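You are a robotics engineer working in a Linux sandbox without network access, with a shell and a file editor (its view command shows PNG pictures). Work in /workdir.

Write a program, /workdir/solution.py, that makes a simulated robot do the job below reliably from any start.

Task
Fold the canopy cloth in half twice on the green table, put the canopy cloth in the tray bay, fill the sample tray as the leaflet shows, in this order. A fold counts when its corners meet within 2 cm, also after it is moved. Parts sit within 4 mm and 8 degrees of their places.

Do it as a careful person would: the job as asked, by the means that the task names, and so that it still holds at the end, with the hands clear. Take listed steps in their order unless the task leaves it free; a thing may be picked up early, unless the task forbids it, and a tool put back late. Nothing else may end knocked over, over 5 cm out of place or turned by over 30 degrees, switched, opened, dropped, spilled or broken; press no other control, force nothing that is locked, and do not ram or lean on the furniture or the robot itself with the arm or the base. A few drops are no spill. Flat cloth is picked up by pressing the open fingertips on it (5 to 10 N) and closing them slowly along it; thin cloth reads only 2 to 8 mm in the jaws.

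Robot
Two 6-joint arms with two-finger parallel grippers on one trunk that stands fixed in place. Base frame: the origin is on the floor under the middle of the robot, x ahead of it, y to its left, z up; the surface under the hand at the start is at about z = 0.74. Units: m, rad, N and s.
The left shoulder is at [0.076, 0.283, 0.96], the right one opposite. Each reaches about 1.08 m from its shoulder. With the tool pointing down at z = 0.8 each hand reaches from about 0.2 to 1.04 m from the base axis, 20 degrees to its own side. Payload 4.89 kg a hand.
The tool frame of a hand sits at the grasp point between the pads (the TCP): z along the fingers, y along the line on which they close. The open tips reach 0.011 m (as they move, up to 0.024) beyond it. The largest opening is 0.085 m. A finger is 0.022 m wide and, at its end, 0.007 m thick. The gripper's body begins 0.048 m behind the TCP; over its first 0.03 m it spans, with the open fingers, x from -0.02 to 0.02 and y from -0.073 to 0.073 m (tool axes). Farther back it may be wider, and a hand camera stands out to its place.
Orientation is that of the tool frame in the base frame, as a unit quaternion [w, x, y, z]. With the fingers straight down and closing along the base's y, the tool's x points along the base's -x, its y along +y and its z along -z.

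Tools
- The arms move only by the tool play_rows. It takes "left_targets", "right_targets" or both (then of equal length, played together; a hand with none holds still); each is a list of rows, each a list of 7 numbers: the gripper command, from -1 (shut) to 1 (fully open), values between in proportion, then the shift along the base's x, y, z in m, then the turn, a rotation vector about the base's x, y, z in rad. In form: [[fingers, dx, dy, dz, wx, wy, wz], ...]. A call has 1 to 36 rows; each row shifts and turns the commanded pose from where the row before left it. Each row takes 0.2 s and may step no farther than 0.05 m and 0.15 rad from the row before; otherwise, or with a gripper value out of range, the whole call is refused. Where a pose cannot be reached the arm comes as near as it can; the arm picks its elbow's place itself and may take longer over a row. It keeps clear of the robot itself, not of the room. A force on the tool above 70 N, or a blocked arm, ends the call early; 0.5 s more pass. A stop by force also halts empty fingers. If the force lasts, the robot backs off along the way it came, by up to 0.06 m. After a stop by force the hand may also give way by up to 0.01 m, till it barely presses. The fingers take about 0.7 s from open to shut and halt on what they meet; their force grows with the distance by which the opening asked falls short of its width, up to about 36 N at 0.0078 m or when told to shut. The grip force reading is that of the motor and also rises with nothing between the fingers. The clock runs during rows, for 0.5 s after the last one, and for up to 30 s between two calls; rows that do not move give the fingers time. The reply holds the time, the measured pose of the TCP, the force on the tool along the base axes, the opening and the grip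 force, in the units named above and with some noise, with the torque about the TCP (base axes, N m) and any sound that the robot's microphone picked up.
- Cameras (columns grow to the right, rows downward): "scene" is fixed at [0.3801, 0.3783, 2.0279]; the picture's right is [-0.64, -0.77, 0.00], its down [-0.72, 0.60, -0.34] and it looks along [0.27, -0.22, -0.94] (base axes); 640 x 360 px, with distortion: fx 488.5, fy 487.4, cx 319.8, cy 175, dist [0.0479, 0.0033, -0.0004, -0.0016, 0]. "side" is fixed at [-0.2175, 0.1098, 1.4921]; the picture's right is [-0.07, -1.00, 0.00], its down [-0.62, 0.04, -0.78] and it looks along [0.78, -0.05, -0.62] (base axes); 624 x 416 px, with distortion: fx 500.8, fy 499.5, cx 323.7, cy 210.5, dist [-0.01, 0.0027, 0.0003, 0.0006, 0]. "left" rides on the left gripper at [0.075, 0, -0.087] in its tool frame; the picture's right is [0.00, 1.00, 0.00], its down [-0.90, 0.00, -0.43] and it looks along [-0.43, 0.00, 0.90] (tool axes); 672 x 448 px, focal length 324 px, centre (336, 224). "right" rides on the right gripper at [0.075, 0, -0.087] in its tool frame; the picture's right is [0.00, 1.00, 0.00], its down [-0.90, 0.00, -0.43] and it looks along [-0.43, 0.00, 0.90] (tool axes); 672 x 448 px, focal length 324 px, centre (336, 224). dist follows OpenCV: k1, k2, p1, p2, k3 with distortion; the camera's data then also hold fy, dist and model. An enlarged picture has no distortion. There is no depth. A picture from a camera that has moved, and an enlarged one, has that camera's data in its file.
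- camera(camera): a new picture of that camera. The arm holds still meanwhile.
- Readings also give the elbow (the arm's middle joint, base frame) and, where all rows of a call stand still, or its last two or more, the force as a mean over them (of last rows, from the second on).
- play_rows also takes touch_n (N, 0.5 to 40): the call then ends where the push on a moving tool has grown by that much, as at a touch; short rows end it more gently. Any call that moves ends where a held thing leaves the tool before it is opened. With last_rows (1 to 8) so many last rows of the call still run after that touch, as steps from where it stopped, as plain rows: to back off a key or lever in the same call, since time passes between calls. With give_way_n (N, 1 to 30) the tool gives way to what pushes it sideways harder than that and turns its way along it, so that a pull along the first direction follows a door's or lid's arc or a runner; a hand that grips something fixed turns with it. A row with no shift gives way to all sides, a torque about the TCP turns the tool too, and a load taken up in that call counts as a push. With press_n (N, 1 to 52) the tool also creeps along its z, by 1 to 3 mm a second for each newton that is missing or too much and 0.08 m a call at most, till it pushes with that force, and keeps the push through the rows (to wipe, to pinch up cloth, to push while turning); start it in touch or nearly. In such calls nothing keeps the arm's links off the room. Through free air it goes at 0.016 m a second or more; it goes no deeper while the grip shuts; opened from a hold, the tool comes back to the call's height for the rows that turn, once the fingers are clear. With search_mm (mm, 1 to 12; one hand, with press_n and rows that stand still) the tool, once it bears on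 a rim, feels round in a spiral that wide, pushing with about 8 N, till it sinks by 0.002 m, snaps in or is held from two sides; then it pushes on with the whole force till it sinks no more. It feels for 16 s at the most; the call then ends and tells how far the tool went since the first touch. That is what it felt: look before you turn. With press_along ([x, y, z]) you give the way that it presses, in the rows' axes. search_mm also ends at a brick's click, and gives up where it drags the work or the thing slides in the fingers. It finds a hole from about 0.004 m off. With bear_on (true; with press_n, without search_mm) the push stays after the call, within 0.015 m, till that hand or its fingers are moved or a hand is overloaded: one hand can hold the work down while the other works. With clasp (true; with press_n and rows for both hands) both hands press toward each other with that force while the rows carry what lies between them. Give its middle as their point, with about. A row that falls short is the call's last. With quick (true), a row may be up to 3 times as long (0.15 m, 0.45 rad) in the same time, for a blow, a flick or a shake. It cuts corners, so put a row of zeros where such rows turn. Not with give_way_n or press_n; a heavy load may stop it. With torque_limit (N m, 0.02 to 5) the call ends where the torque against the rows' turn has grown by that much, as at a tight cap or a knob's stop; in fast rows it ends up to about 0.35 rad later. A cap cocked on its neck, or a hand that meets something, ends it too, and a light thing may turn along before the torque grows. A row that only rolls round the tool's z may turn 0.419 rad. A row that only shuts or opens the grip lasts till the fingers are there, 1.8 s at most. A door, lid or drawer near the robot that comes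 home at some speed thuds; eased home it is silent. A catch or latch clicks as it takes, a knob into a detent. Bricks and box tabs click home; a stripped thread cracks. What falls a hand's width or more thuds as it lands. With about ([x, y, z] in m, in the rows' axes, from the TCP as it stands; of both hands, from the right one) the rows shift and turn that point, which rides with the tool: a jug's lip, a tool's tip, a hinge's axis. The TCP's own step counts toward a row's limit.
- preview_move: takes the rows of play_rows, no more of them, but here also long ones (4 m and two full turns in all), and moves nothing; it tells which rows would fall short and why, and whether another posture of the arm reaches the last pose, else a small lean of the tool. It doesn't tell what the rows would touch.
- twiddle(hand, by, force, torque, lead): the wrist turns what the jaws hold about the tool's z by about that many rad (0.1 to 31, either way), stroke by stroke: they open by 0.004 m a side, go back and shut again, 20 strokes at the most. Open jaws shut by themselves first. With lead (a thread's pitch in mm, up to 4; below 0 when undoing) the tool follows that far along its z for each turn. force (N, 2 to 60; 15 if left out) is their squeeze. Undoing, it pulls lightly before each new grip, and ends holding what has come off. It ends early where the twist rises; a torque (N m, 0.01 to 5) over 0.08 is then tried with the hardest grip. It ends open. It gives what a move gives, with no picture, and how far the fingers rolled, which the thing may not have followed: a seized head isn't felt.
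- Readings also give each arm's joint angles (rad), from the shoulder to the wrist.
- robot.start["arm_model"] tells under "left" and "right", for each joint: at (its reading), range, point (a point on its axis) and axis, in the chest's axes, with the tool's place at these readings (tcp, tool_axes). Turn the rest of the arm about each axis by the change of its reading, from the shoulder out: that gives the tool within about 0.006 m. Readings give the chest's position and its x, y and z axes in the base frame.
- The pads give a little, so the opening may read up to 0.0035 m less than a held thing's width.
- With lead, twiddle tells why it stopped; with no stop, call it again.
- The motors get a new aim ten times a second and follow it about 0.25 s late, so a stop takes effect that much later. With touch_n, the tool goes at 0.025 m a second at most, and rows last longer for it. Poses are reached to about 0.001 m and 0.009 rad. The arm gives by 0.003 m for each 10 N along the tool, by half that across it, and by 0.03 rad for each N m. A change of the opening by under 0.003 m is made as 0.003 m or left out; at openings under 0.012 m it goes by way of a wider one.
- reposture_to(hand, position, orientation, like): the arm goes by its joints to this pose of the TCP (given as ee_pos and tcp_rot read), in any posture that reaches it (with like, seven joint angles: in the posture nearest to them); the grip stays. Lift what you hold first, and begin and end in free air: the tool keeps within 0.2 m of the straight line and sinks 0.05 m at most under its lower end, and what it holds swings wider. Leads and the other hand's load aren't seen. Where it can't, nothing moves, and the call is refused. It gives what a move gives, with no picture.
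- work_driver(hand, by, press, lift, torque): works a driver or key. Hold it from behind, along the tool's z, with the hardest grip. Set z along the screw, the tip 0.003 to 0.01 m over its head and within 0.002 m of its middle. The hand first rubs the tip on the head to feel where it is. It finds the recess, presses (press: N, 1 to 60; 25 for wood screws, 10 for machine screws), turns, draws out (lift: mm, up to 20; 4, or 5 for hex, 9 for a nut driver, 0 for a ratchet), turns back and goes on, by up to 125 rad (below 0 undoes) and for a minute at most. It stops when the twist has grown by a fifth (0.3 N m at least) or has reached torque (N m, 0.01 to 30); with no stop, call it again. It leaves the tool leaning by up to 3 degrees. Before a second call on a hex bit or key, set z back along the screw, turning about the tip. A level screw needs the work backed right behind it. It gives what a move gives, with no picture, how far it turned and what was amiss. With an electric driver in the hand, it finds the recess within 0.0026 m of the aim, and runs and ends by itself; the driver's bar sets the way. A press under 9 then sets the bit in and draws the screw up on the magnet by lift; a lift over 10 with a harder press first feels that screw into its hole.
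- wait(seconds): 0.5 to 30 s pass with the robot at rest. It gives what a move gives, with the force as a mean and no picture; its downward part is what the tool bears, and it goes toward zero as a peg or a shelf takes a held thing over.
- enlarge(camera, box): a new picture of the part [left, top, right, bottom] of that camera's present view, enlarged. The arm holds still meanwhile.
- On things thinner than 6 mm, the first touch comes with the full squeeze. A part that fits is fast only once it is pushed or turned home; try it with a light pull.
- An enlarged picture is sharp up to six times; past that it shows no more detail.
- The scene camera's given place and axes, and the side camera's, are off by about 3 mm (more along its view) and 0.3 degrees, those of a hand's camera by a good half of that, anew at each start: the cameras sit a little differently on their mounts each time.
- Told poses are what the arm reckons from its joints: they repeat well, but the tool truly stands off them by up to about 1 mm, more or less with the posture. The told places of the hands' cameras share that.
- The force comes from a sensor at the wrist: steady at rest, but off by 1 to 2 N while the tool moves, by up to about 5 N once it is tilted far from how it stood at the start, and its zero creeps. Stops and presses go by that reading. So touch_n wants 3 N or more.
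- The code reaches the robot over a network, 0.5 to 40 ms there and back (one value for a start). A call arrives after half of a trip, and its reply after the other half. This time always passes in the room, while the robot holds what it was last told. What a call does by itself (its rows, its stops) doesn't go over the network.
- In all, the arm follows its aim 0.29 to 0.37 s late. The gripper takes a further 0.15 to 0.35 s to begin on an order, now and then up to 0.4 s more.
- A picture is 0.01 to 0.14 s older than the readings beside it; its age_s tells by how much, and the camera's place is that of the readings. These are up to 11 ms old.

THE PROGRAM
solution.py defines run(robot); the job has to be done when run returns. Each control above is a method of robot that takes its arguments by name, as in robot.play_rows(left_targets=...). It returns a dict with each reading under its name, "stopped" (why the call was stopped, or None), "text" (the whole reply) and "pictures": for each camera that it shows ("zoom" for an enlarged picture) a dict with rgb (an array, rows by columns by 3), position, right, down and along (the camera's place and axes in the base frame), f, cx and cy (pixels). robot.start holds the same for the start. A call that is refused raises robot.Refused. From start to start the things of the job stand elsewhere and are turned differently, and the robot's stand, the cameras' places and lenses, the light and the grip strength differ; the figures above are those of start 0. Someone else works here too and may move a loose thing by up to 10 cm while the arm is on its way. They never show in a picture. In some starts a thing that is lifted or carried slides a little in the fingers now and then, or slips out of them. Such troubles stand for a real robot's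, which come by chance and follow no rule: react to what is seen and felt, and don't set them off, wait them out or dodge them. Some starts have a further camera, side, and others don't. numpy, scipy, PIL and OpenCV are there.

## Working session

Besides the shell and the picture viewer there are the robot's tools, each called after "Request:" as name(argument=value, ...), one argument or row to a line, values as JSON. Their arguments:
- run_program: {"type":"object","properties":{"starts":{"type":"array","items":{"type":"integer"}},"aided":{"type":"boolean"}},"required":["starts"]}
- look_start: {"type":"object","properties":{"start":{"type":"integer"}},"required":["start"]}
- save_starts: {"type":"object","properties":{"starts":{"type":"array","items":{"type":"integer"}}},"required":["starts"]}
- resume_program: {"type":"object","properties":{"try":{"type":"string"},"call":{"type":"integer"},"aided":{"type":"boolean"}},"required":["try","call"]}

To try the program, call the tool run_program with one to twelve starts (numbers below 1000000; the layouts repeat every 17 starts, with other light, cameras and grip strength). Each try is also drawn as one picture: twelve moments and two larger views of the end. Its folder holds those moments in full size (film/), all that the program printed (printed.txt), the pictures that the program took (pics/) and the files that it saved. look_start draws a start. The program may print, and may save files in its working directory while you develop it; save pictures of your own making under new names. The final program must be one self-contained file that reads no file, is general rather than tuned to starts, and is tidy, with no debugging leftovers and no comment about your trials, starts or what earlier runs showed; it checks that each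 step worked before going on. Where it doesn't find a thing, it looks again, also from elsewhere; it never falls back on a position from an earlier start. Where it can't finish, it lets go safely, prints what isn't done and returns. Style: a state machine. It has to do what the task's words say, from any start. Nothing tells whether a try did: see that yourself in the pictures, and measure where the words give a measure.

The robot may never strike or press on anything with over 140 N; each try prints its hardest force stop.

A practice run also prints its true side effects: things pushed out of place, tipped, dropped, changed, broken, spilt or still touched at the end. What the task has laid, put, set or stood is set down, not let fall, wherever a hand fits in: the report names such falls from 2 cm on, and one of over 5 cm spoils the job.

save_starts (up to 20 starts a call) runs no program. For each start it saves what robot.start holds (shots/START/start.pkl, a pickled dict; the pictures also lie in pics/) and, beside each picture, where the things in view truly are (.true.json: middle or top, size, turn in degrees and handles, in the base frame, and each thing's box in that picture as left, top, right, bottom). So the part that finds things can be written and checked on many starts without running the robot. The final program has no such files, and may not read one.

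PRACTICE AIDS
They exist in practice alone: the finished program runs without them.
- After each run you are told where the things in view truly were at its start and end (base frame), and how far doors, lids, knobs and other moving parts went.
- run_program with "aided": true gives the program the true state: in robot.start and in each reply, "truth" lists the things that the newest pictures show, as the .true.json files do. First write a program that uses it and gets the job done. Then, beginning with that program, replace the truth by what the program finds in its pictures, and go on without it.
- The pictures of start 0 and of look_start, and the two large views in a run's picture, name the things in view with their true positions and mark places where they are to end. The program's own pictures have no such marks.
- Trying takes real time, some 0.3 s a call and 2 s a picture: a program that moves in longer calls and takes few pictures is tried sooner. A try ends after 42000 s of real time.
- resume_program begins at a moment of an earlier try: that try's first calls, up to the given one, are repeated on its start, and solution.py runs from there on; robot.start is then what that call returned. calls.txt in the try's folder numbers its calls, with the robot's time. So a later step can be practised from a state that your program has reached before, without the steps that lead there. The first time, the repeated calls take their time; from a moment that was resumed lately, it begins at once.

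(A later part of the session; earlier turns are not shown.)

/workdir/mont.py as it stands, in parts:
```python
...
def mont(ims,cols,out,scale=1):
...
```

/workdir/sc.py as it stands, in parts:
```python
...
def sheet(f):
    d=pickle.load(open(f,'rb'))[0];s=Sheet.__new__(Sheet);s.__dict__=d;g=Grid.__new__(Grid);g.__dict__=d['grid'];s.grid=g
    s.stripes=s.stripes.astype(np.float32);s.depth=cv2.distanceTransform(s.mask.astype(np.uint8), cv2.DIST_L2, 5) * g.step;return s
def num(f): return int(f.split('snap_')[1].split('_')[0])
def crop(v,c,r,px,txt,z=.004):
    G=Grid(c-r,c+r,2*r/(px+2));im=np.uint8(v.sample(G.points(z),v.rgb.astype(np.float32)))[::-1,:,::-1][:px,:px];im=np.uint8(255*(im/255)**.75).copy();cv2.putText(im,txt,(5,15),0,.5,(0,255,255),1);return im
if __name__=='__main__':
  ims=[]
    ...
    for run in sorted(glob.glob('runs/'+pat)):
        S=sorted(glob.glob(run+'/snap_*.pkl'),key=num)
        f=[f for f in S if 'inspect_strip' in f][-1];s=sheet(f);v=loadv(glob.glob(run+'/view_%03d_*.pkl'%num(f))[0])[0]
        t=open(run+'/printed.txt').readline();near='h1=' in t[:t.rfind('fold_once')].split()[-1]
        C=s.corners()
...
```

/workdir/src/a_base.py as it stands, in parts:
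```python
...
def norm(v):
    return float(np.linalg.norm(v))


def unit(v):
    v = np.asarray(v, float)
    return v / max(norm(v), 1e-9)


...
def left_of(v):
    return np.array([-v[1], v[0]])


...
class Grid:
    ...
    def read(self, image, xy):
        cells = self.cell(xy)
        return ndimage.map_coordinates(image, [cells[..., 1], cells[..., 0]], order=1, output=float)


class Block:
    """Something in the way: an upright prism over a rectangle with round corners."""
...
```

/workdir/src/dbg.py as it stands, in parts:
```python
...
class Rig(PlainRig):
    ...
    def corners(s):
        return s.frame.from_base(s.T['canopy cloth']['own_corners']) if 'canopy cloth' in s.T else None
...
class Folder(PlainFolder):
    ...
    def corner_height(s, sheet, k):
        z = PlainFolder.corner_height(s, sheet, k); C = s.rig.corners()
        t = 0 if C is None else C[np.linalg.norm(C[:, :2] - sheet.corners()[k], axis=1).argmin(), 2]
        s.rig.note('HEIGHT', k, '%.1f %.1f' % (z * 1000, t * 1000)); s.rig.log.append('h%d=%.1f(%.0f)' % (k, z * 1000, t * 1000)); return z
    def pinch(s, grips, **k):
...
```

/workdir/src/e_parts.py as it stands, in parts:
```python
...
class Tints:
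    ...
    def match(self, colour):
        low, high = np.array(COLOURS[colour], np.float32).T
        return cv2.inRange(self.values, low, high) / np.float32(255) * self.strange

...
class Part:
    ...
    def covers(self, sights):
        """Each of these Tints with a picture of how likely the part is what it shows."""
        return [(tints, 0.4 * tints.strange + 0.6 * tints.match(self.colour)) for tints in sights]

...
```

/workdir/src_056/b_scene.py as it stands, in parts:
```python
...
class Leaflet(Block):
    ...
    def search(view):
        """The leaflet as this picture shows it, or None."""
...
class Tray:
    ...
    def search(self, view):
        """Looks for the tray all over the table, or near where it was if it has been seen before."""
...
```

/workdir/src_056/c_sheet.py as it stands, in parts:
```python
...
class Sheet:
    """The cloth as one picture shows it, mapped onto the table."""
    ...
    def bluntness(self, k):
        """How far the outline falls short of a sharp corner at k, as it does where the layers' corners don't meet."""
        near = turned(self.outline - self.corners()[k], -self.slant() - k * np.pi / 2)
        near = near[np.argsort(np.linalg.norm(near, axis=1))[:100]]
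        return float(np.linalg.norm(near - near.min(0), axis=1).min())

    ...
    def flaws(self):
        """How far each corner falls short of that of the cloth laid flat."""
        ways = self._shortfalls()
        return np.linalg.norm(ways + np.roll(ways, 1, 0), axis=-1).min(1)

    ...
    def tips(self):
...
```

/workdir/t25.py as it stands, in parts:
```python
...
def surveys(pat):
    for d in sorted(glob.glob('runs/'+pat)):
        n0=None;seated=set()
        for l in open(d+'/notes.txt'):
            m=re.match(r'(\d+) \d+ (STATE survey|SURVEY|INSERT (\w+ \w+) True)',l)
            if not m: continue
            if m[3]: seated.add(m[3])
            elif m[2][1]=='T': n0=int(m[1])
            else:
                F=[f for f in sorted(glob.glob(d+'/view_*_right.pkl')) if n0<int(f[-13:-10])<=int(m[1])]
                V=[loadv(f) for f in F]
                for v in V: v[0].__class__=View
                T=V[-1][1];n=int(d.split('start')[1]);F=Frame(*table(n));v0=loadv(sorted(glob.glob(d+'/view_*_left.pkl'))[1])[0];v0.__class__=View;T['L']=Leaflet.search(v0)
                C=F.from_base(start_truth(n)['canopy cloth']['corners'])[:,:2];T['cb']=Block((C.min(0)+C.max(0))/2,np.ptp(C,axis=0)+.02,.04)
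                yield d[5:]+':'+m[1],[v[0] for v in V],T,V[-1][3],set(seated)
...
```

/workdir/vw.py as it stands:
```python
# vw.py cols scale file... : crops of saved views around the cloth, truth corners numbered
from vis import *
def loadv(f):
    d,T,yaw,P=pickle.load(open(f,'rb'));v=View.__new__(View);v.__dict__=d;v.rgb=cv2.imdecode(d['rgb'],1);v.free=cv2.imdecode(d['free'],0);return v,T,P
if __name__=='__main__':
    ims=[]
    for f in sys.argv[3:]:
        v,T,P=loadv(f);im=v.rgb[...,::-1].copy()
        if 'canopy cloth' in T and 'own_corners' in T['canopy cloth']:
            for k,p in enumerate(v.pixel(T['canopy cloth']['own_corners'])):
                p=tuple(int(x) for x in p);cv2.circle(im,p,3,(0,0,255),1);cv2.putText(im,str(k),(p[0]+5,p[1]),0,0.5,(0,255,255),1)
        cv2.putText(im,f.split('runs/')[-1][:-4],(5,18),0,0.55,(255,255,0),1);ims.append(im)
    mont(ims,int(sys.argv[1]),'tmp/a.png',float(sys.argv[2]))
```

View /workdir/tmp/a.png

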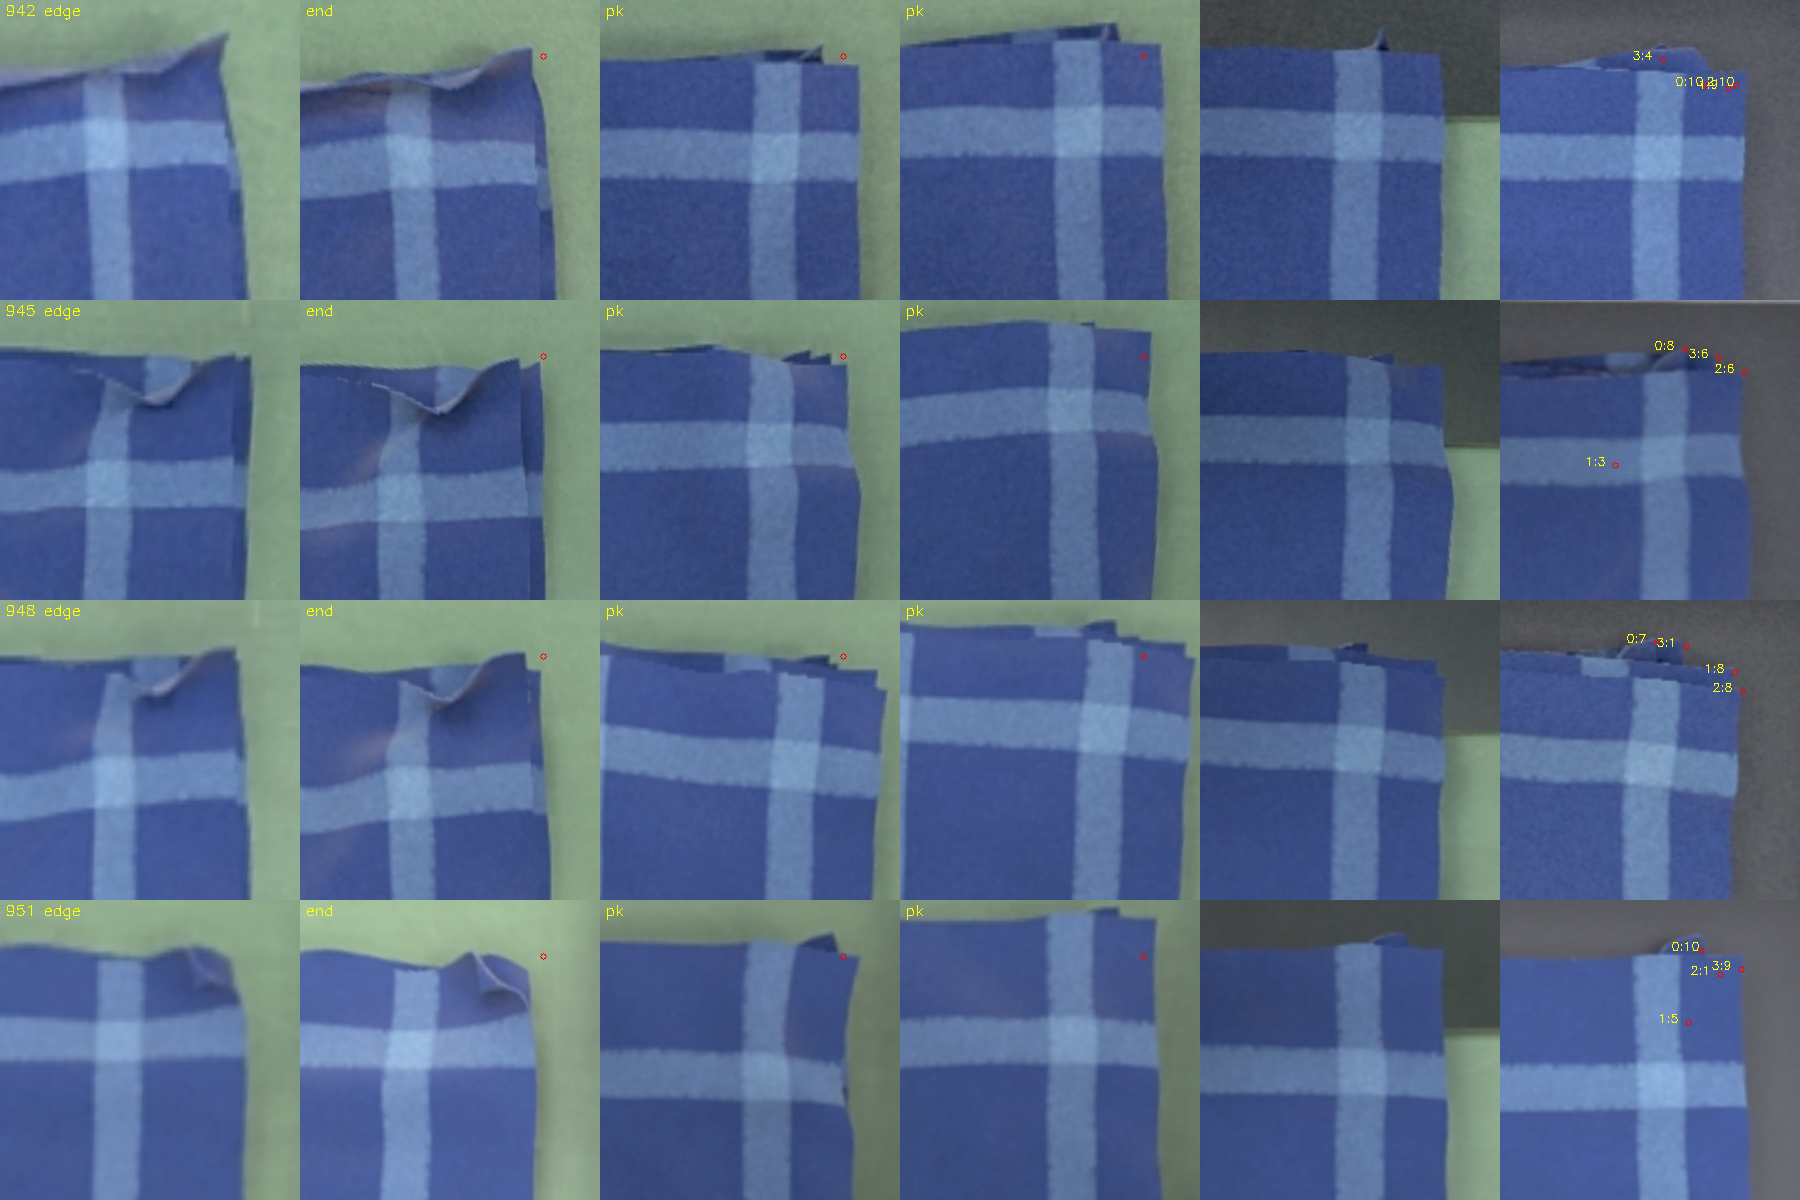

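```bash
cd /workdir
cat > sw.py <<'E'
import glob,re,numpy as np,sys
for pat in sys.argv[1:]:
  for run in sorted(glob.glob('runs/'+pat)):
    L=open(run+'/notes.txt').read().split('\n')
    I=[k for k,l in enumerate(L) if 'STATE stow' in l]
    if not I: continue
    C=[];tips=[];tip=None
    for l in L[I[-1]-3:I[-1]+60]:
        m=re.match(r'\d+ \d+ [lr] \[(.*?)\]',l)
        if m: tip=np.array(m.group(1).split(),float)
        m=re.search(r'(\[\[.*?\]\]) top',l)
        if m: C.append(np.array(eval(m.group(1))));tips.append(tip)
        if 'STATE inspect_bay' in l: break
    if len(C)<5: continue
    D=C[0][:,2].argmax()
    out=[]
    for c in (C[0],C[1],C[2],C[3],C[-1]):
        o=np.argsort(C[-1][:,2]);med=np.median(c,0);out.append(' '.join('%3d'%np.linalg.norm(c[k]-med) for k in o))
    o=np.argsort(C[-1][:,2])
    print(run[-3:],' | '.join(out),' z0',C[0][o,2],'hang',(C[2][o[0]]-tips[2]).astype(int),(C[2][o[3]]-tips[2]).astype(int))
E
python sw.py '042*' '043*' '052*'
```

```text
510   9   2   9  31 |  10   4   9  19 |  21   3   8  30 |  16   4   7  24 |   5   3   6  24  z0 [-9 -3  0 28] hang [-39 -23  -8] [-43  12  14]
511   4   3   3  15 |   4   2   2  18 |  11   6   7  18 |   5   2   3  20 |   3   3   3  13  z0 [ 0  1  6 14] hang [-47 -19  -1] [-44   2  19]
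512   6   4   5   4 |   6   6   5   4 |   6  28   5   5 |   5  15   6   7 |   5   2   4   3  z0 [-2 -2  2  3] hang [-47  -4  18] [-47   1  16]
513   6   8   8   8 |   8   8   8  12 |  21  14  13  20 |  16  15  14  19 |   7   5   9   7  z0 [1 2 3 9] hang [-43 -30   1] [-43   8  19]
514   5   1   1  17 |   6   1   1  16 |   5   1   1  15 |   6   1   1  17 |   2   2   3  11  z0 [ 0 -1  0 12] hang [-55  -4   4] [-44  -5  22]
515  17  12  14  21 |  16  11  15  25 |  15  16  10  25 |  17  16   8  29 |  16  16   9  23  z0 [-3 11 15 30] hang [-39 -22   4] [-39  19   5]
516   3   3   4  22 |   9   4   6  14 |  15   5  12  17 |  19   6   6  21 |   3   2   7  12  z0 [-8 -5 -5 17] hang [-48 -24  -1] [-51   6   7]
517   8  10  10  30 |  11   9   7  28 |  19  10  16  30 |  13   7  12  30 |   5  10   7  26  z0 [-8 -9  8 22] hang [-33 -32   1] [-34  15   5]
518   9   1   1  13 |  13   4   1   8 |  21   6   3   9 |  15   4   3   7 |   5   2   6  11  z0 [-5  0  0  8] hang [-38 -27  -8] [-42  -7  13]
521   4   2   4   5 |   9   6   8   7 |  12   7   8   9 |  19  10  10  20 |   6   4   7   6  z0 [-1  0  3  6] hang [-50 -20   4] [-48  -2  16]
523  21  12  11  13 |  23  13  11  18 |  25  11  11  14 |  21  15  10  20 |  18  14  10  13  z0 [-4  4 27 29] hang [-34 -15 -13] [-45   8  14]
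526  14   8  11   8 |  13   5   8   7 |  15   9   5  11 |  15   8   5   8 |  13   7   7   9  z0 [-3  6 14 15] hang [-45 -23   6] [-44   3  10]
612   8   5   5  19 |   7   5   9  19 |  14  11  13  24 |  11   9   9  20 |   6   3   6  17  z0 [-4 -5 -1 12] hang [-42 -28  -2] [-37   5  17]
613   8   9   5   5 |   8  10   6   9 |  16  16  12  18 |  11  14   4  15 |   5  12   4   5  z0 [-3 -6  6  5] hang [-44 -28  -2] [-50  -2  20]
614   1   5   6   4 |   2   6   6   4 |   3  21   5   9 |   3  12   6   6 |   1   1   2   8  z0 [1 0 2 6] hang [-52  -3   6] [-50   6  12]
616   6   1   4   6 |  11   1   4   5 |  19   2   6   4 |  16   2   4   5 |   5   2   3   5  z0 [-6 -2 -3  3] hang [-48 -19   4] [-46  -1  17]
617   8   6  12  14 |  11  10  11  14 |  13  17  12  18 |  14  11  11  16 |   9   7   9  11  z0 [ 0 -1 10 19] hang [-45 -20  -3] [-44   6  13]
619   3   3   3   7 |   3   3   4   9 |   5   8   3  12 |   4   5   4  12 |   3   2   2   7  z0 [-3 -1  1  7] hang [-48 -19   6] [-51  -2  13]
621  11   8   9  13 |  10   8   6  15 |  12  14   6  16 |  11  13   7  14 |   8  12   6  13  z0 [-1 -6  0 12] hang [-47 -16  -4] [-52  -2  11]
622   9   7  16  19 |   8   8  17  10 |  11   7  16  19 |   8   8  17  16 |   8   8  16  14  z0 [ 0 -1 10 24] hang [-54 -10  -6] [-48  15   6]
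624  10   5   5  21 |  10   5   5  18 |   9   5   4  19 |  12   4   4  20 |   7   4   4  25  z0 [ 0  2  1 18] hang [-53 -14  -3] [-40 -12  23]
626   4   2   7   7 |   4   5   7   6 |  18   3  12  15 |   5   4   6  10 |   4   3   3   8  z0 [-8 -7 -2  3] hang [-31 -36   7] [-49  -8  10]
627  12   2   2   5 |  13   4   4   7 |  15   6   8   8 |  15   5   5   8 |  11   3   3   6  z0 [2 3 8 9] hang [-41  -9  -1] [-48   2  19]
816   5   7   1   9 |   5   9   4   9 |  10  11   4  21 |   9   8   3  17 |   4  10   2  12  z0 [-1  1  4 12] hang [-43 -22   4] [-49   1  21]
817   5   4   4   6 |   8   3   5   5 |  12   3   5   8 |  13   4   4   5 |   4   4   4   7  z0 [-3 -5  1  5] hang [-49 -14   5] [-49   1  17]
818   4   4   4   5 |   9   3   3   7 |  42   3   5   4 |  15   2   5   5 |   2   3   1   2  z0 [-6 -7 -4 -2] hang [-29 -35  -6] [-48  -2  19]
819   5   1   5   5 |   5   3   5   5 |   7   3   5   5 |  10   4   6   6 |   4   2   3   5  z0 [-5 -1  1  5] hang [-52  -6   5] [-52   0  15]
820   6   0   0   7 |   8   1   1   6 |  17   1   0   8 |  11   1   1   5 |   3   3   1   2  z0 [-4 -4 -4  2] hang [-51 -15   1] [-48   3  19]
821  13   3  11   8 |  12   4  12   9 |  12   3  18   7 |  13   4  16   8 |  11   3  15   5  z0 [-11   0   6   4] hang [-32 -23   7] [-39 -17  15]
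823   3   4   3   3 |   3   3   3   7 |   4   8   9   5 |   4   5   5   7 |   5   6   2   2  z0 [ 1 -4 -3  1] hang [-52 -10   8] [-53 -10  13]
824   3   4   2   3 |   8   4   3   4 |  27   4   6   8 |  17   4   5   6 |   5   5   4   4  z0 [-2 -2 -1  1] hang [-40 -30   1] [-55  -2  14]
825  14   2   5   6 |  12   4   3   5 |  11   4   4   8 |  12   4   4   9 |   7   2   2   7  z0 [-15  -1  -3   4] hang [-44 -17  10] [-51   0  15]
830   7   3   0   4 |   7   4   1   5 |  18   2   2   4 |  10   3   1   4 |   4   4   1   3  z0 [-7  1  0  2] hang [-41 -24   7] [-51  -8  13]
831  11   3   7   9 |   6   3   7   9 |  17   6   4  16 |   7   5   7  12 |   8   3   4  12  z0 [-7  3  6  5] hang [-35 -29  15] [-54  -3  15]
```

```bash
cd /workdir; cat > eh.py <<'E'
# edge heights near corners from the saved stereo pairs
from sc import *
import re
class FakeTray:
    def block(s): return Block((0.225,-0.118),(0.212,0.37),0.024)
def pairs(pat):
  for run in sorted(glob.glob('runs/'+pat)):
    S=sorted(glob.glob(run+'/snap_*.pkl'),key=num);L=open(run+'/notes.txt').read().split('\n')
    for i,l in enumerate(L):
        if ' HEIGHT ' in l:
            w=l.split();n=int(w[0]);k=int(w[3]);s=sheet([f for f in S if num(f)<n][-1])
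            nxt=[x for x in L[i:] if 'STATE' in x][:1]
            V=sorted([f for f in glob.glob(run+'/view_*_left.pkl') if n-5<int(f.split('view_')[1].split('_')[0])<=n],key=lambda f:int(f.split('view_')[1].split('_')[0]))[-2:]
            yield run[-3:],n,k,float(w[4]),s,[loadv(f)[0] for f in V],(nxt and 'fold_once' in nxt[0])
def profile(s,k,views):
    C=s.corners();out=unit(C[k]-C[k-2]);marks=np.arange(-.045,.0451,.001);R=[];SL=[]
    for v in views:
        p=Sheet(v,C[k]-0.04*out,0.09,FakeTray(),0.0)
        steps=np.arange(-.07,.03,.0005);pts=C[k]+marks[:,None,None]*left_of(out)+steps[:,None]*out
        r=steps[0]+p.covers(pts).sum(1)*.0005;R.append(r);SL.append((r+(C[k]-v.eye[:2])@out)/v.eye[2])
    return marks,(R[0]-R[1])/(SL[0]-SL[1]),R
if __name__=='__main__':
    ims=[]
    for pat in sys.argv[1:]:
        for sn,n,k,h,s,views,used in pairs(pat):
            m,z,R=profile(s,k,views);z=ndimage.gaussian_filter1d(z,1.5);C=s.corners();out=unit(C[k]-C[k-2])
            v=max(views,key=lambda v:v.eye[:2]@out)
            im=crop(v,C[k]-.035*out,.045,200,'%s/%d k%d %s'%(sn,n,k,'*' if used else ''),0)
            cv2.putText(im,'%.1f  %.1f'%(h,z.max()*1000),(5,195),0,.55,(255,255,255),1);ims.append((z.max(),im))
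    mont([im for _,im in sorted(ims,key=lambda t:t[0])],9,'tmp/a.png',1)
E
python eh.py '059*' '056*'
```

```text
(no output)
```

View /workdir/tmp/a.png

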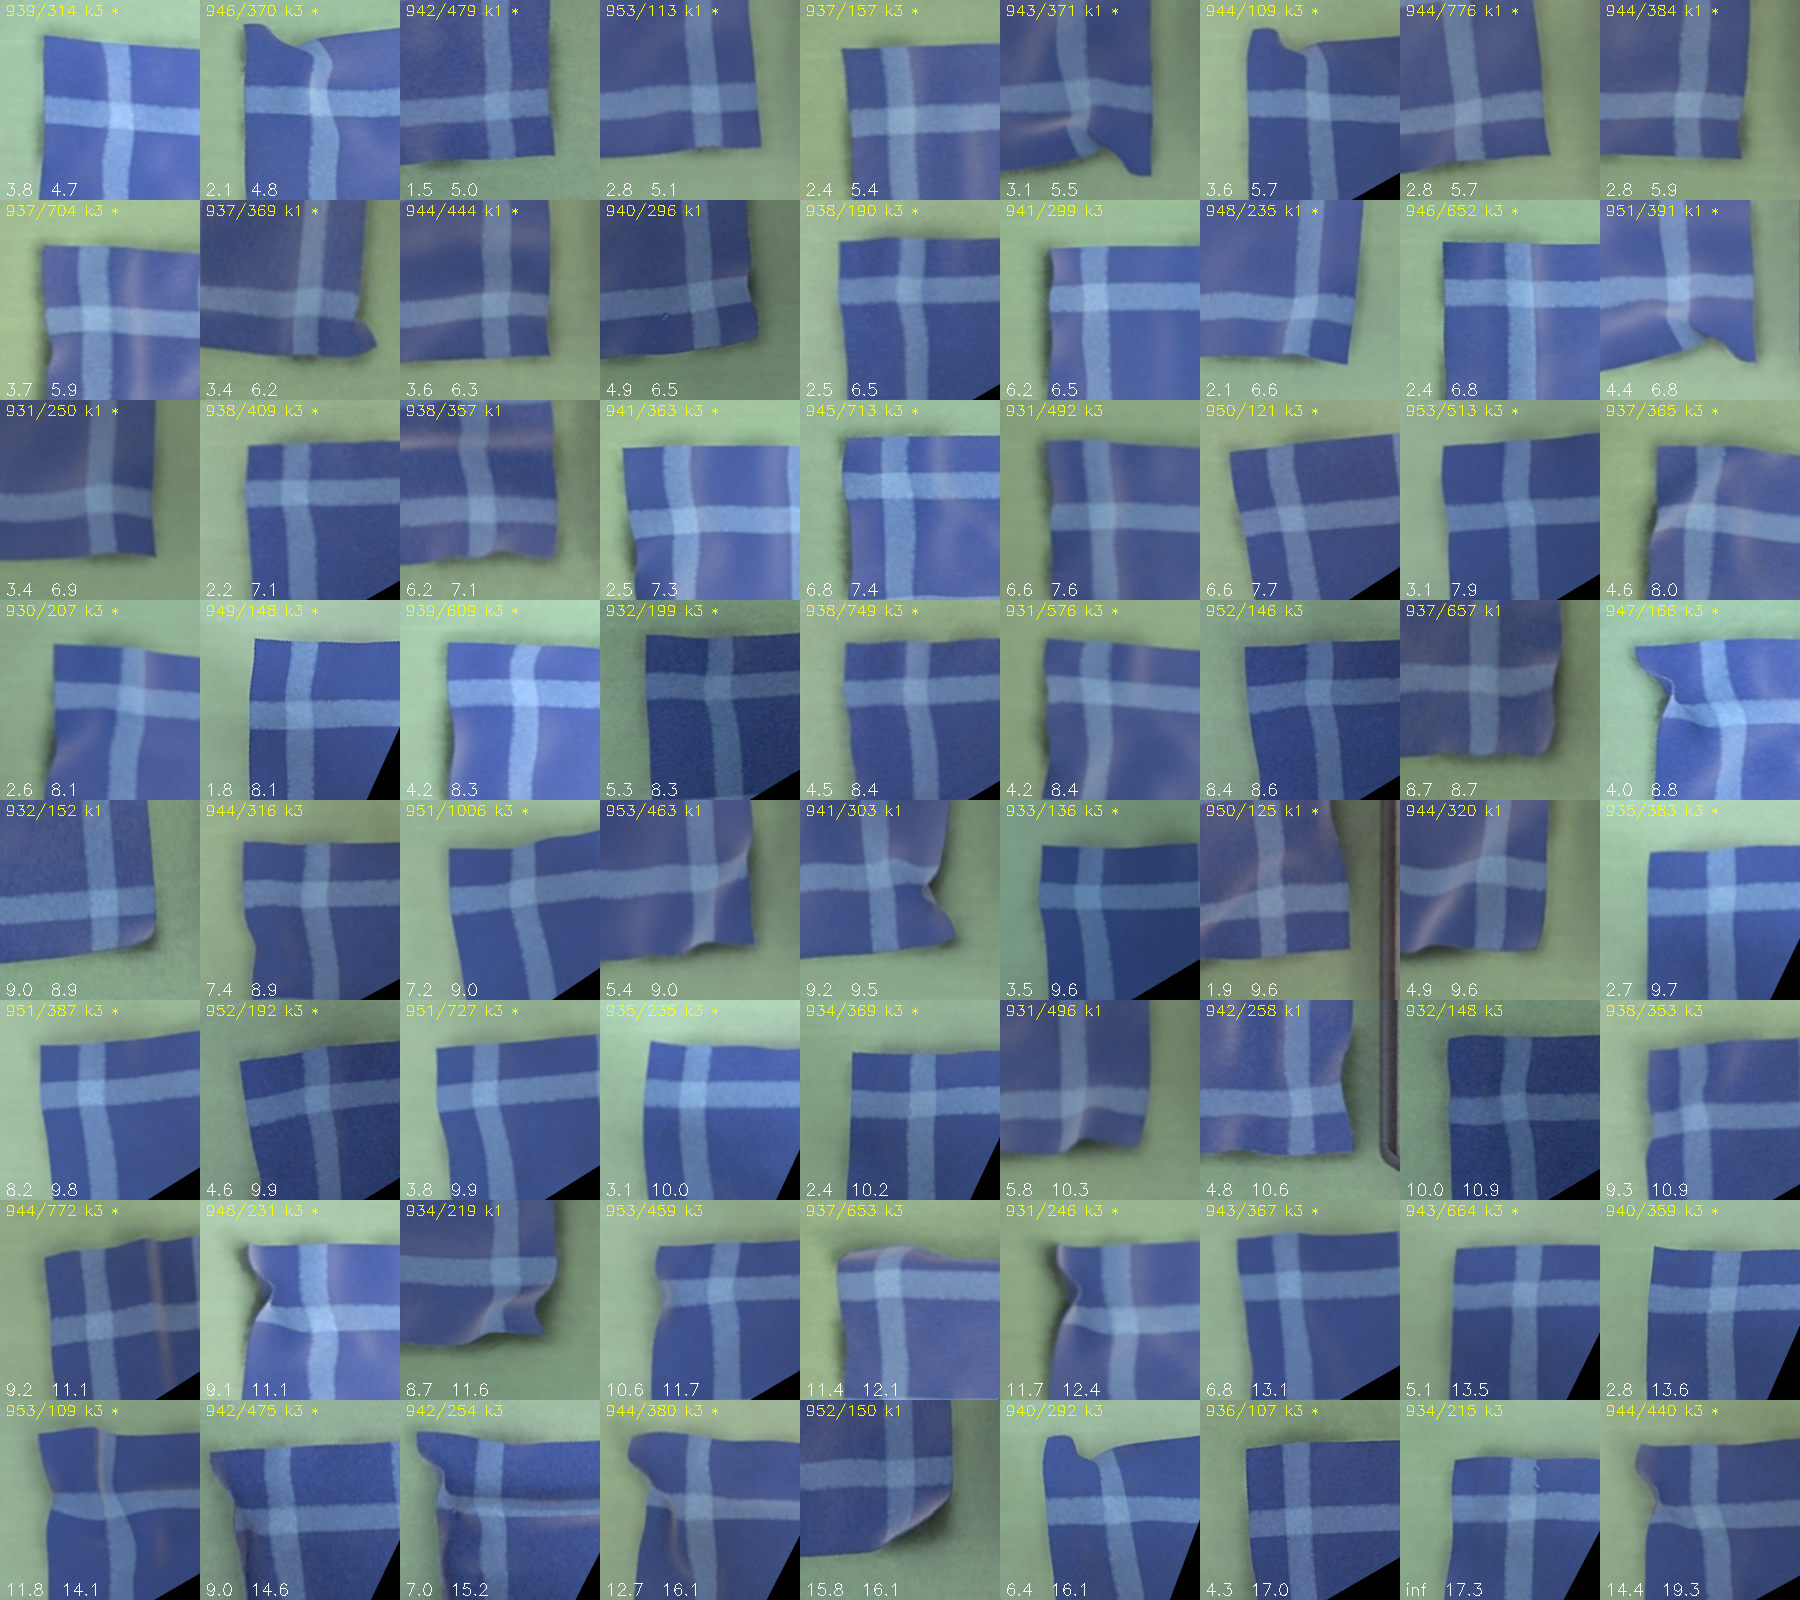

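```bash
cd /workdir; cat > nt.py <<'E'
from sc import *
import re
def notch(s,k,span=70):
    C=s.corners();o=s.outline;out=unit(C[k]-C[k-2]);j=(o@out).argmax();r=[]
    for sense in (1,-1):
        p=o[(j+sense*np.arange(-4,span))%len(o)];a=C[(k+sense)%4]-C[k];u=p@unit(a);h=-sense*p@left_of(unit(a))
        hull=cv2.convexHull(np.vstack([p,C.mean(0)]).astype(np.float32)*1000)
        r.append(max(cv2.pointPolygonTest(hull,(float(x*1000),float(y*1000)),True) for x,y in p))
    return r if k%2 else r[::-1]   # (left/right edge, near/far edge)
def folds(pat):
  for run in sorted(glob.glob('runs/'+pat)):
    S=sorted(glob.glob(run+'/snap_*.pkl'),key=num);t=open(run+'/printed.txt').readline().split('survey')[0]
    F=[m for m in re.finditer(r'(h3=\S+)( h1=\S+)? fold_once (0\.[45]\d) (.*?)(undo_fold| P\d|$)',t)]
    I=[i for i,f in enumerate(S) if 'fold_once-inspect_strip' in f]
    if len(F)!=len(I): print(run,len(F),len(I));continue
    for m,i in zip(F,I): yield run,m,S[i-1]
if __name__=='__main__':
  for pat in sys.argv[1:]:
    for run,m,f in folds(pat):
        s=sheet(f);order=(0,3,2,1) if m.group(2) else (2,1,0,3);fl=s.flaws()
        res=' '.join(re.findall(r'B[\d.]+(?= |$)',m.group(4))+re.findall(r',(\d+)\]',m.group(4))[-1:])
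        print(run[-3:],'N' if m.group(2) else 'F',' | '.join('%s %d,%d b%d f%2d'%(nm,*np.round(notch(s,k)),round(s.bluntness(k)*1000),round(fl[k]*1000)) for nm,k in zip('ABCD',order)),m.group(1)[:-3],res,m.group(5)[:4])
E
python nt.py '052*' '055*' '056*' '059*'
```

```text
816 F A 9,2 b2 f 9 | B 1,2 b3 f 2 | C 1,1 b4 f 3 | D 1,1 b4 f 2 h3=3.7 15 
817 N A 2,1 b2 f 3 | B 5,1 b2 f 3 | C 1,1 b3 f 4 | D 1,1 b2 f 1 h3=6.5 9 
runs/052_start818 0 1
819 F A 1,1 b6 f 4 | B 2,1 b3 f 1 | C 1,1 b4 f 4 | D 1,3 b3 f 2 h3=4.3 9 
820 F A 1,1 b8 f 3 | B 1,1 b2 f 1 | C 1,1 b5 f 4 | D 1,2 b2 f 4 h3=1.9 7 
821 F A 1,2 b5 f 4 | B 1,1 b3 f 2 | C 10,1 b4 f 6 | D 1,1 b8 f 4 h3=3.6 25 
822 F A 1,2 b9 f 6 | B 1,1 b8 f 7 | C 9,1 b3 f 7 | D 3,2 b3 f 5 h3=2.4 158  P2
823 F A 1,1 b4 f 4 | B 1,2 b3 f 2 | C 1,9 b2 f 6 | D 0,2 b5 f 4 h3=0.9 10 
824 N A 1,10 b2 f 9 | B 1,2 b1 f 1 | C 1,1 b2 f 3 | D 1,1 b2 f 1 h3=7.0 10 
825 N A 1,1 b7 f 5 | B 1,9 b5 f 9 | C 1,1 b3 f 2 | D 1,1 b3 f 1 h3=4.4 11 
830 F A 1,1 b4 f 5 | B 1,2 b2 f 2 | C 0,1 b9 f 5 | D 1,1 b7 f 5 h3=3.3 8 
831 F A 3,2 b2 f 4 | B 2,2 b2 f 2 | C 9,2 b3 f 8 | D 1,1 b3 f 2 h3=3.3 17 
918 N A 4,1 b4 f 2 | B 2,2 b2 f11 | C 2,1 b2 f 5 | D 1,1 b4 f 2 h3=7.8  
919 N A 1,2 b4 f 5 | B 2,3 b4 f 5 | C 2,1 b3 f 3 | D 1,3 b2 f 2 h3=6.5 B3.1 B3.4 
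920 F A 0,2 b7 f 4 | B 2,4 b6 f 3 | C 1,2 b2 f 1 | D 1,2 b3 f 3 h3=2.7  
921 F A 1,2 b5 f 2 | B 1,1 b2 f 2 | C 2,1 b5 f 5 | D 1,2 b5 f 5 h3=5.4 B3.5 B3.1 
922 N A 2,1 b3 f 2 | B 2,1 b2 f 2 | C 3,2 b5 f 2 | D 2,1 b2 f 2 h3=4.8 B3.6 B5.7 
923 F A 2,8 b2 f 5 | B 1,1 b3 f 1 | C 1,1 b2 f 2 | D 1,2 b4 f 2 h3=4.5 B4.4 B3.7 
924 F A 1,9 b8 f 7 | B 1,1 b5 f 3 | C 1,2 b1 f 3 | D 2,2 b2 f 4 h3=3.9 B3.2 B2.2 
925 F A 1,3 b9 f 3 | B 1,4 b4 f 2 | C 1,1 b5 f 4 | D 2,9 b6 f 9 h3=4.1 B8.0 undo
925 F A 7,2 b2 f10 | B 1,1 b7 f 5 | C 1,1 b3 f 3 | D 1,2 b3 f 3 h3=3.1 B2.6 B4.6 
926 F A 1,1 b2 f 3 | B 1,9 b5 f 6 | C 1,1 b4 f 3 | D 1,2 b4 f 2 h3=5.5 B4.6 B4.4 
927 F A 1,1 b2 f 3 | B 1,1 b2 f 1 | C 1,9 b2 f 7 | D 1,1 b4 f 3 h3=3.2 B2.7 B3.4 
928 F A 1,2 b6 f 4 | B 1,1 b3 f 1 | C 1,9 b1 f 7 | D 3,1 b3 f 3 h3=5.1 B3.3 B3.4 
929 N A 1,1 b4 f 3 | B 6,1 b3 f 8 | C 1,1 b10 f 9 | D 3,2 b2 f12 h3=8.9  undo
929 F A 1,9 b5 f 5 | B 1,2 b11 f 9 | C 1,3 b2 f 3 | D 2,1 b3 f 3 h3=2.0 B3.6 B11.0 
930 F A 1,2 b5 f 3 | B 1,1 b5 f 3 | C 2,10 b1 f 4 | D 2,2 b4 f 4 h3=2.6 B2.4 B4.6 
931 N A 1,1 b3 f 2 | B 6,3 b1 f 5 | C 1,2 b6 f 4 | D 2,0 b3 f 3 h3=11.7 B7.4 undo
931 F A 1,1 b7 f 3 | B 8,1 b2 f 6 | C 2,1 b3 f 2 | D 2,2 b3 f 4 h3=4.2 B3.3 B5.2 
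932 F A 1,2 b3 f 4 | B 2,2 b2 f 2 | C 1,1 b4 f 4 | D 1,2 b3 f 2 h3=5.3 B2.5 B5.3 
933 F A 1,1 b6 f 4 | B 10,1 b2 f 6 | C 1,3 b4 f 3 | D 2,3 b4 f 4 h3=3.5 B3.7 B4.1 
934 F A 1,2 b2 f 4 | B 1,1 b4 f 3 | C 1,10 b5 f11 | D 1,2 b5 f 4 h3=2.4 B3.6 B5.3 
935 F A 1,1 b3 f 3 | B 9,1 b4 f 6 | C 1,1 b4 f 3 | D 1,2 b5 f 4 h3=3.1 B8.2 undo
935 F A 0,2 b2 f 3 | B 1,1 b3 f 2 | C 1,9 b3 f 6 | D 1,1 b5 f 4 h3=2.7 B5.1 B6.4 
936 F A 2,1 b2 f 4 | B 1,2 b4 f 4 | C 1,1 b3 f 2 | D 1,1 b4 f 2 h3=4.3 B3.2 B2.7 
937 F A 2,1 b7 f 6 | B 6,1 b4 f 7 | C 1,1 b1 f 1 | D 1,1 b2 f 2 h3=2.4 B2.9 B4.9 undo
937 N A 1,1 b5 f 3 | B 3,2 b6 f 5 | C 1,1 b4 f 3 | D 4,1 b5 f 9 h3=4.6   P2
937 F A 1,3 b7 f 5 | B 1,4 b8 f 5 | C 3,1 b2 f 3 | D 2,1 b2 f 3 h3=3.7 B5.5 B6.0 
938 F A 1,3 b3 f 4 | B 1,1 b3 f 1 | C 1,1 b3 f 2 | D 1,1 b4 f 5 h3=2.5   P2
938 F A 1,3 b2 f 3 | B 1,1 b3 f 3 | C 3,2 b3 f 4 | D 1,1 b5 f 5 h3=2.2  undo
938 F A 1,1 b4 f 5 | B 1,1 b12 f11 | C 2,1 b4 f 4 | D 1,2 b3 f 3 h3=4.5 B4.1 B6.4 
939 F A 1,1 b7 f 5 | B 1,4 b4 f 4 | C 1,1 b3 f 3 | D 1,3 b2 f 2 h3=3.8 B2.7 undo
939 F A 2,2 b3 f 4 | B 1,0 b8 f 8 | C 1,2 b2 f 2 | D 2,1 b2 f 2 h3=4.2 B3.0 B5.0 
940 F A 2,1 b1 f 2 | B 0,1 b3 f 2 | C 1,9 b4 f 8 | D 1,1 b6 f 3 h3=2.8 B3.4 B6.4 
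941 F A 9,1 b3 f 9 | B 1,1 b3 f 4 | C 1,1 b3 f 3 | D 2,2 b4 f 5 h3=2.5 B3.9 B6.0 
942 N A 3,1 b5 f 4 | B 4,2 b1 f 6 | C 1,2 b3 f 3 | D 1,1 b3 f 1 h3=9.0 B5.9 B7.7 
943 N A 1,1 b5 f 4 | B 1,1 b2 f 3 | C 1,1 b4 f 4 | D 1,10 b4 f 9 h3=6.8 B9.1 undo
943 F A 2,1 b2 f 3 | B 1,1 b4 f 3 | C 2,10 b3 f 7 | D 1,2 b6 f 5 h3=5.1 B4.5 B8.8 
944 F A 3,3 b5 f 3 | B 2,1 b4 f 2 | C 1,1 b7 f 4 | D 1,9 b4 f 9 h3=3.6 B7.6 undo
944 N A 1,1 b3 f 2 | B 7,2 b1 f 2 | C 2,1 b4 f 4 | D 2,1 b3 f 2 h3=14.4  undo
944 N A 4,1 b5 f 3 | B 2,3 b4 f 3 | C 9,2 b2 f 9 | D 2,1 b3 f 2 h3=9.2 B2.2 B6.7 
945 F A 1,1 b5 f 4 | B 10,1 b3 f 6 | C 0,1 b4 f 4 | D 1,1 b2 f 3 h3=6.8 B5.3 B7.2 
946 F A 2,2 b10 f 8 | B 1,1 b2 f 1 | C 1,1 b6 f 5 | D 1,8 b4 f 7 h3=2.1 B8.2 undo
946 F A 1,1 b6 f 3 | B 1,1 b6 f 3 | C 2,6 b2 f 7 | D 1,2 b3 f 4 h3=2.4 B5.6 B6.0 
947 F A 1,1 b8 f 3 | B 1,1 b5 f 4 | C 1,1 b2 f 1 | D 9,1 b4 f 8 h3=4.0 B6.4 B3.1 
948 N A 1,1 b3 f 1 | B 7,3 b2 f 4 | C 1,1 b8 f 3 | D 1,1 b5 f 3 h3=9.1 B6.5 B8.4 
949 F A 1,1 b1 f 4 | B 1,2 b1 f 2 | C 1,1 b3 f 2 | D 1,1 b4 f 3 h3=1.8 B4.9 B5.2 
950 N A 1,2 b2 f 3 | B 1,1 b2 f 3 | C 1,9 b4 f 5 | D 2,2 b5 f 3 h3=6.6 B5.7 B7.9 
951 N A 1,1 b3 f 2 | B 1,2 b2 f 1 | C 1,2 b10 f 9 | D 1,10 b4 f 8 h3=8.2  undo
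951 F A 2,3 b4 f 4 | B 2,11 b4 f 8 | C 2,1 b5 f 3 | D 1,2 b4 f 4 h3=3.8  undo
951 F A 1,3 b6 f 4 | B 1,1 b13 f11 | C 10,1 b3 f 6 | D 1,4 b3 f 3 h3=7.2 B4.0 B6.0 
952 F A 2,2 b6 f 2 | B 2,1 b3 f 5 | C 7,1 b1 f 6 | D 5,2 b5 f 2 h3=4.6 B5.3 B6.3 
953 N A 1,3 b5 f 4 | B 5,4 b3 f 4 | C 1,1 b2 f 2 | D 1,1 b2 f 1 h3=11.8 B7.2 undo
953 F A 3,1 b4 f 4 | B 4,5 b2 f 2 | C 4,1 b6 f 4 | D 1,2 b4 f 4 h3=3.1 B3.1 B4.0 
```

```bash
cd /workdir
cat > eh2.py <<'E'
from eh import *
ims=[]
want={('946',370),('944',109),('943',371),('947',166),('941',303),('948',231)}
for pat in ('059*94[34678]','056*941'):
    for sn,n,k,h,s,views,used in pairs(pat):
        if (sn,n) in want:
            C=s.corners();out=unit(C[k]-C[k-2])
            for v in views:
                im=crop(v,C[k]-.03*out,.038,420,'%s/%d'%(sn,n),0);ims.append(im)
mont(ims,4,'tmp/a.png',1)
E
python eh2.py; for s in 944 947 950; do grep -m1 "STATE choose_fold" runs/059_start$s/notes.txt; done; grep -m1 "STATE choose_fold" runs/056_start933/notes.txt runs/056_start930/notes.txt runs/055_start92[3478]/notes.txt; head -3 runs/059_start950/calls.txt; cat src/x_exp48.py src/x_res.py
```

```text
105 207 STATE choose_fold 
162 380 STATE choose_fold 
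117 238 STATE choose_fold 
runs/056_start933/notes.txt:132 282 STATE choose_fold 
runs/056_start930/notes.txt:203 440 STATE choose_fold 
runs/055_start923/notes.txt:259 567 STATE choose_fold 
runs/055_start924/notes.txt:199 434 STATE choose_fold 
runs/055_start927/notes.txt:226 481 STATE choose_fold 
runs/055_start928/notes.txt:293 652 STATE choose_fold 
1 1.4 s play_rows
2 3.8 s play_rows
3 3.8 s camera
def run(robot):
    J = resumed(robot); J.hist = []; rig = J.rig; f = J.folder
    f.rise(HANDS, 0.04); rng = np.random.default_rng(run_no())
    def corners():
        rig.view('left'); C = rig.corners()[:, :2]
        return C[np.argsort(np.arctan2(*(C - C.mean(0))[:, ::-1].T))]
    for n, j in enumerate((0, -4, 4)):
        opening, force = VARIANTS[(run_no() + n) % len(VARIANTS)]
        a, b, c, d = C = corners(); s = 0.5 + j / 20; grips = {}; errs = {}
        for hand, (p, q) in zip(HANDS, ((a, d), (b, c))):
            u = unit(q - p); errs[hand] = rng.uniform(-0.003, 0.003)
            xy = (p + s * SIDE * u if j < 0 else q - (1 - s) * SIDE * u if j > 0 else (p + q) / 2) + errs[hand] * u + 0.025 * OUTWARD[hand] * left_of(u)
            yaw = heading(u) - np.pi / 2 + f.YAWS[hand]
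            pose = rig.tipped(hand, at(xy, 0.004), yaw, 0.2 * toward(yaw), toward(yaw), opening)
            if pose is None: continue
            lean = pose.lean
            grips[hand] = Pinch(pose.moved(at(unit(lean) * min(norm(lean), 0.3) * 0.012, 0.009 * np.sin(norm(lean)) - 0.004)))
        rig.move({h: [g.pose.moved(0.03 * UP)] for h, g in grips.items()}, jaws={h: opening for h in grips})
        rig.move({h: [g.pose.moved(0.012 * UP)] for h, g in grips.items()}); f.touch_down({h: g.pose for h, g in grips.items()})
        f.work_jaws(grips, opening, 0.0, force)
        rig.move({h: [rig.pose(h).moved(0.015 * UP)] for h in grips}, speed=0.1)
        D = (corners() - C) * 1000
        print('V', opening, force, 'row', j, 'err %.0f %.0f' % tuple(1000 * e for e in errs.values()), 'L %.0f %.0f R %.0f %.0f' % (D[0, 1], -D[3, 1], D[1, 1], -D[2, 1]), 'w %.1f %.1f' % tuple(rig.width(h) * 1000 for h in HANDS))
        if n < 2:
            f.touch_down({h: rig.pose(h).moved(-rig.tip(h)[2] * UP) for h in HANDS}); f.work_jaws(grips, 0.0, 0.05, 6); f.rise(HANDS, 0.035)
VARIANTS = [(0.036, 7.5), (0.029, 7.0), (0.024, 7.0)]
def run(robot):
    J = resumed(robot); J.run(J.turn_strip)
```

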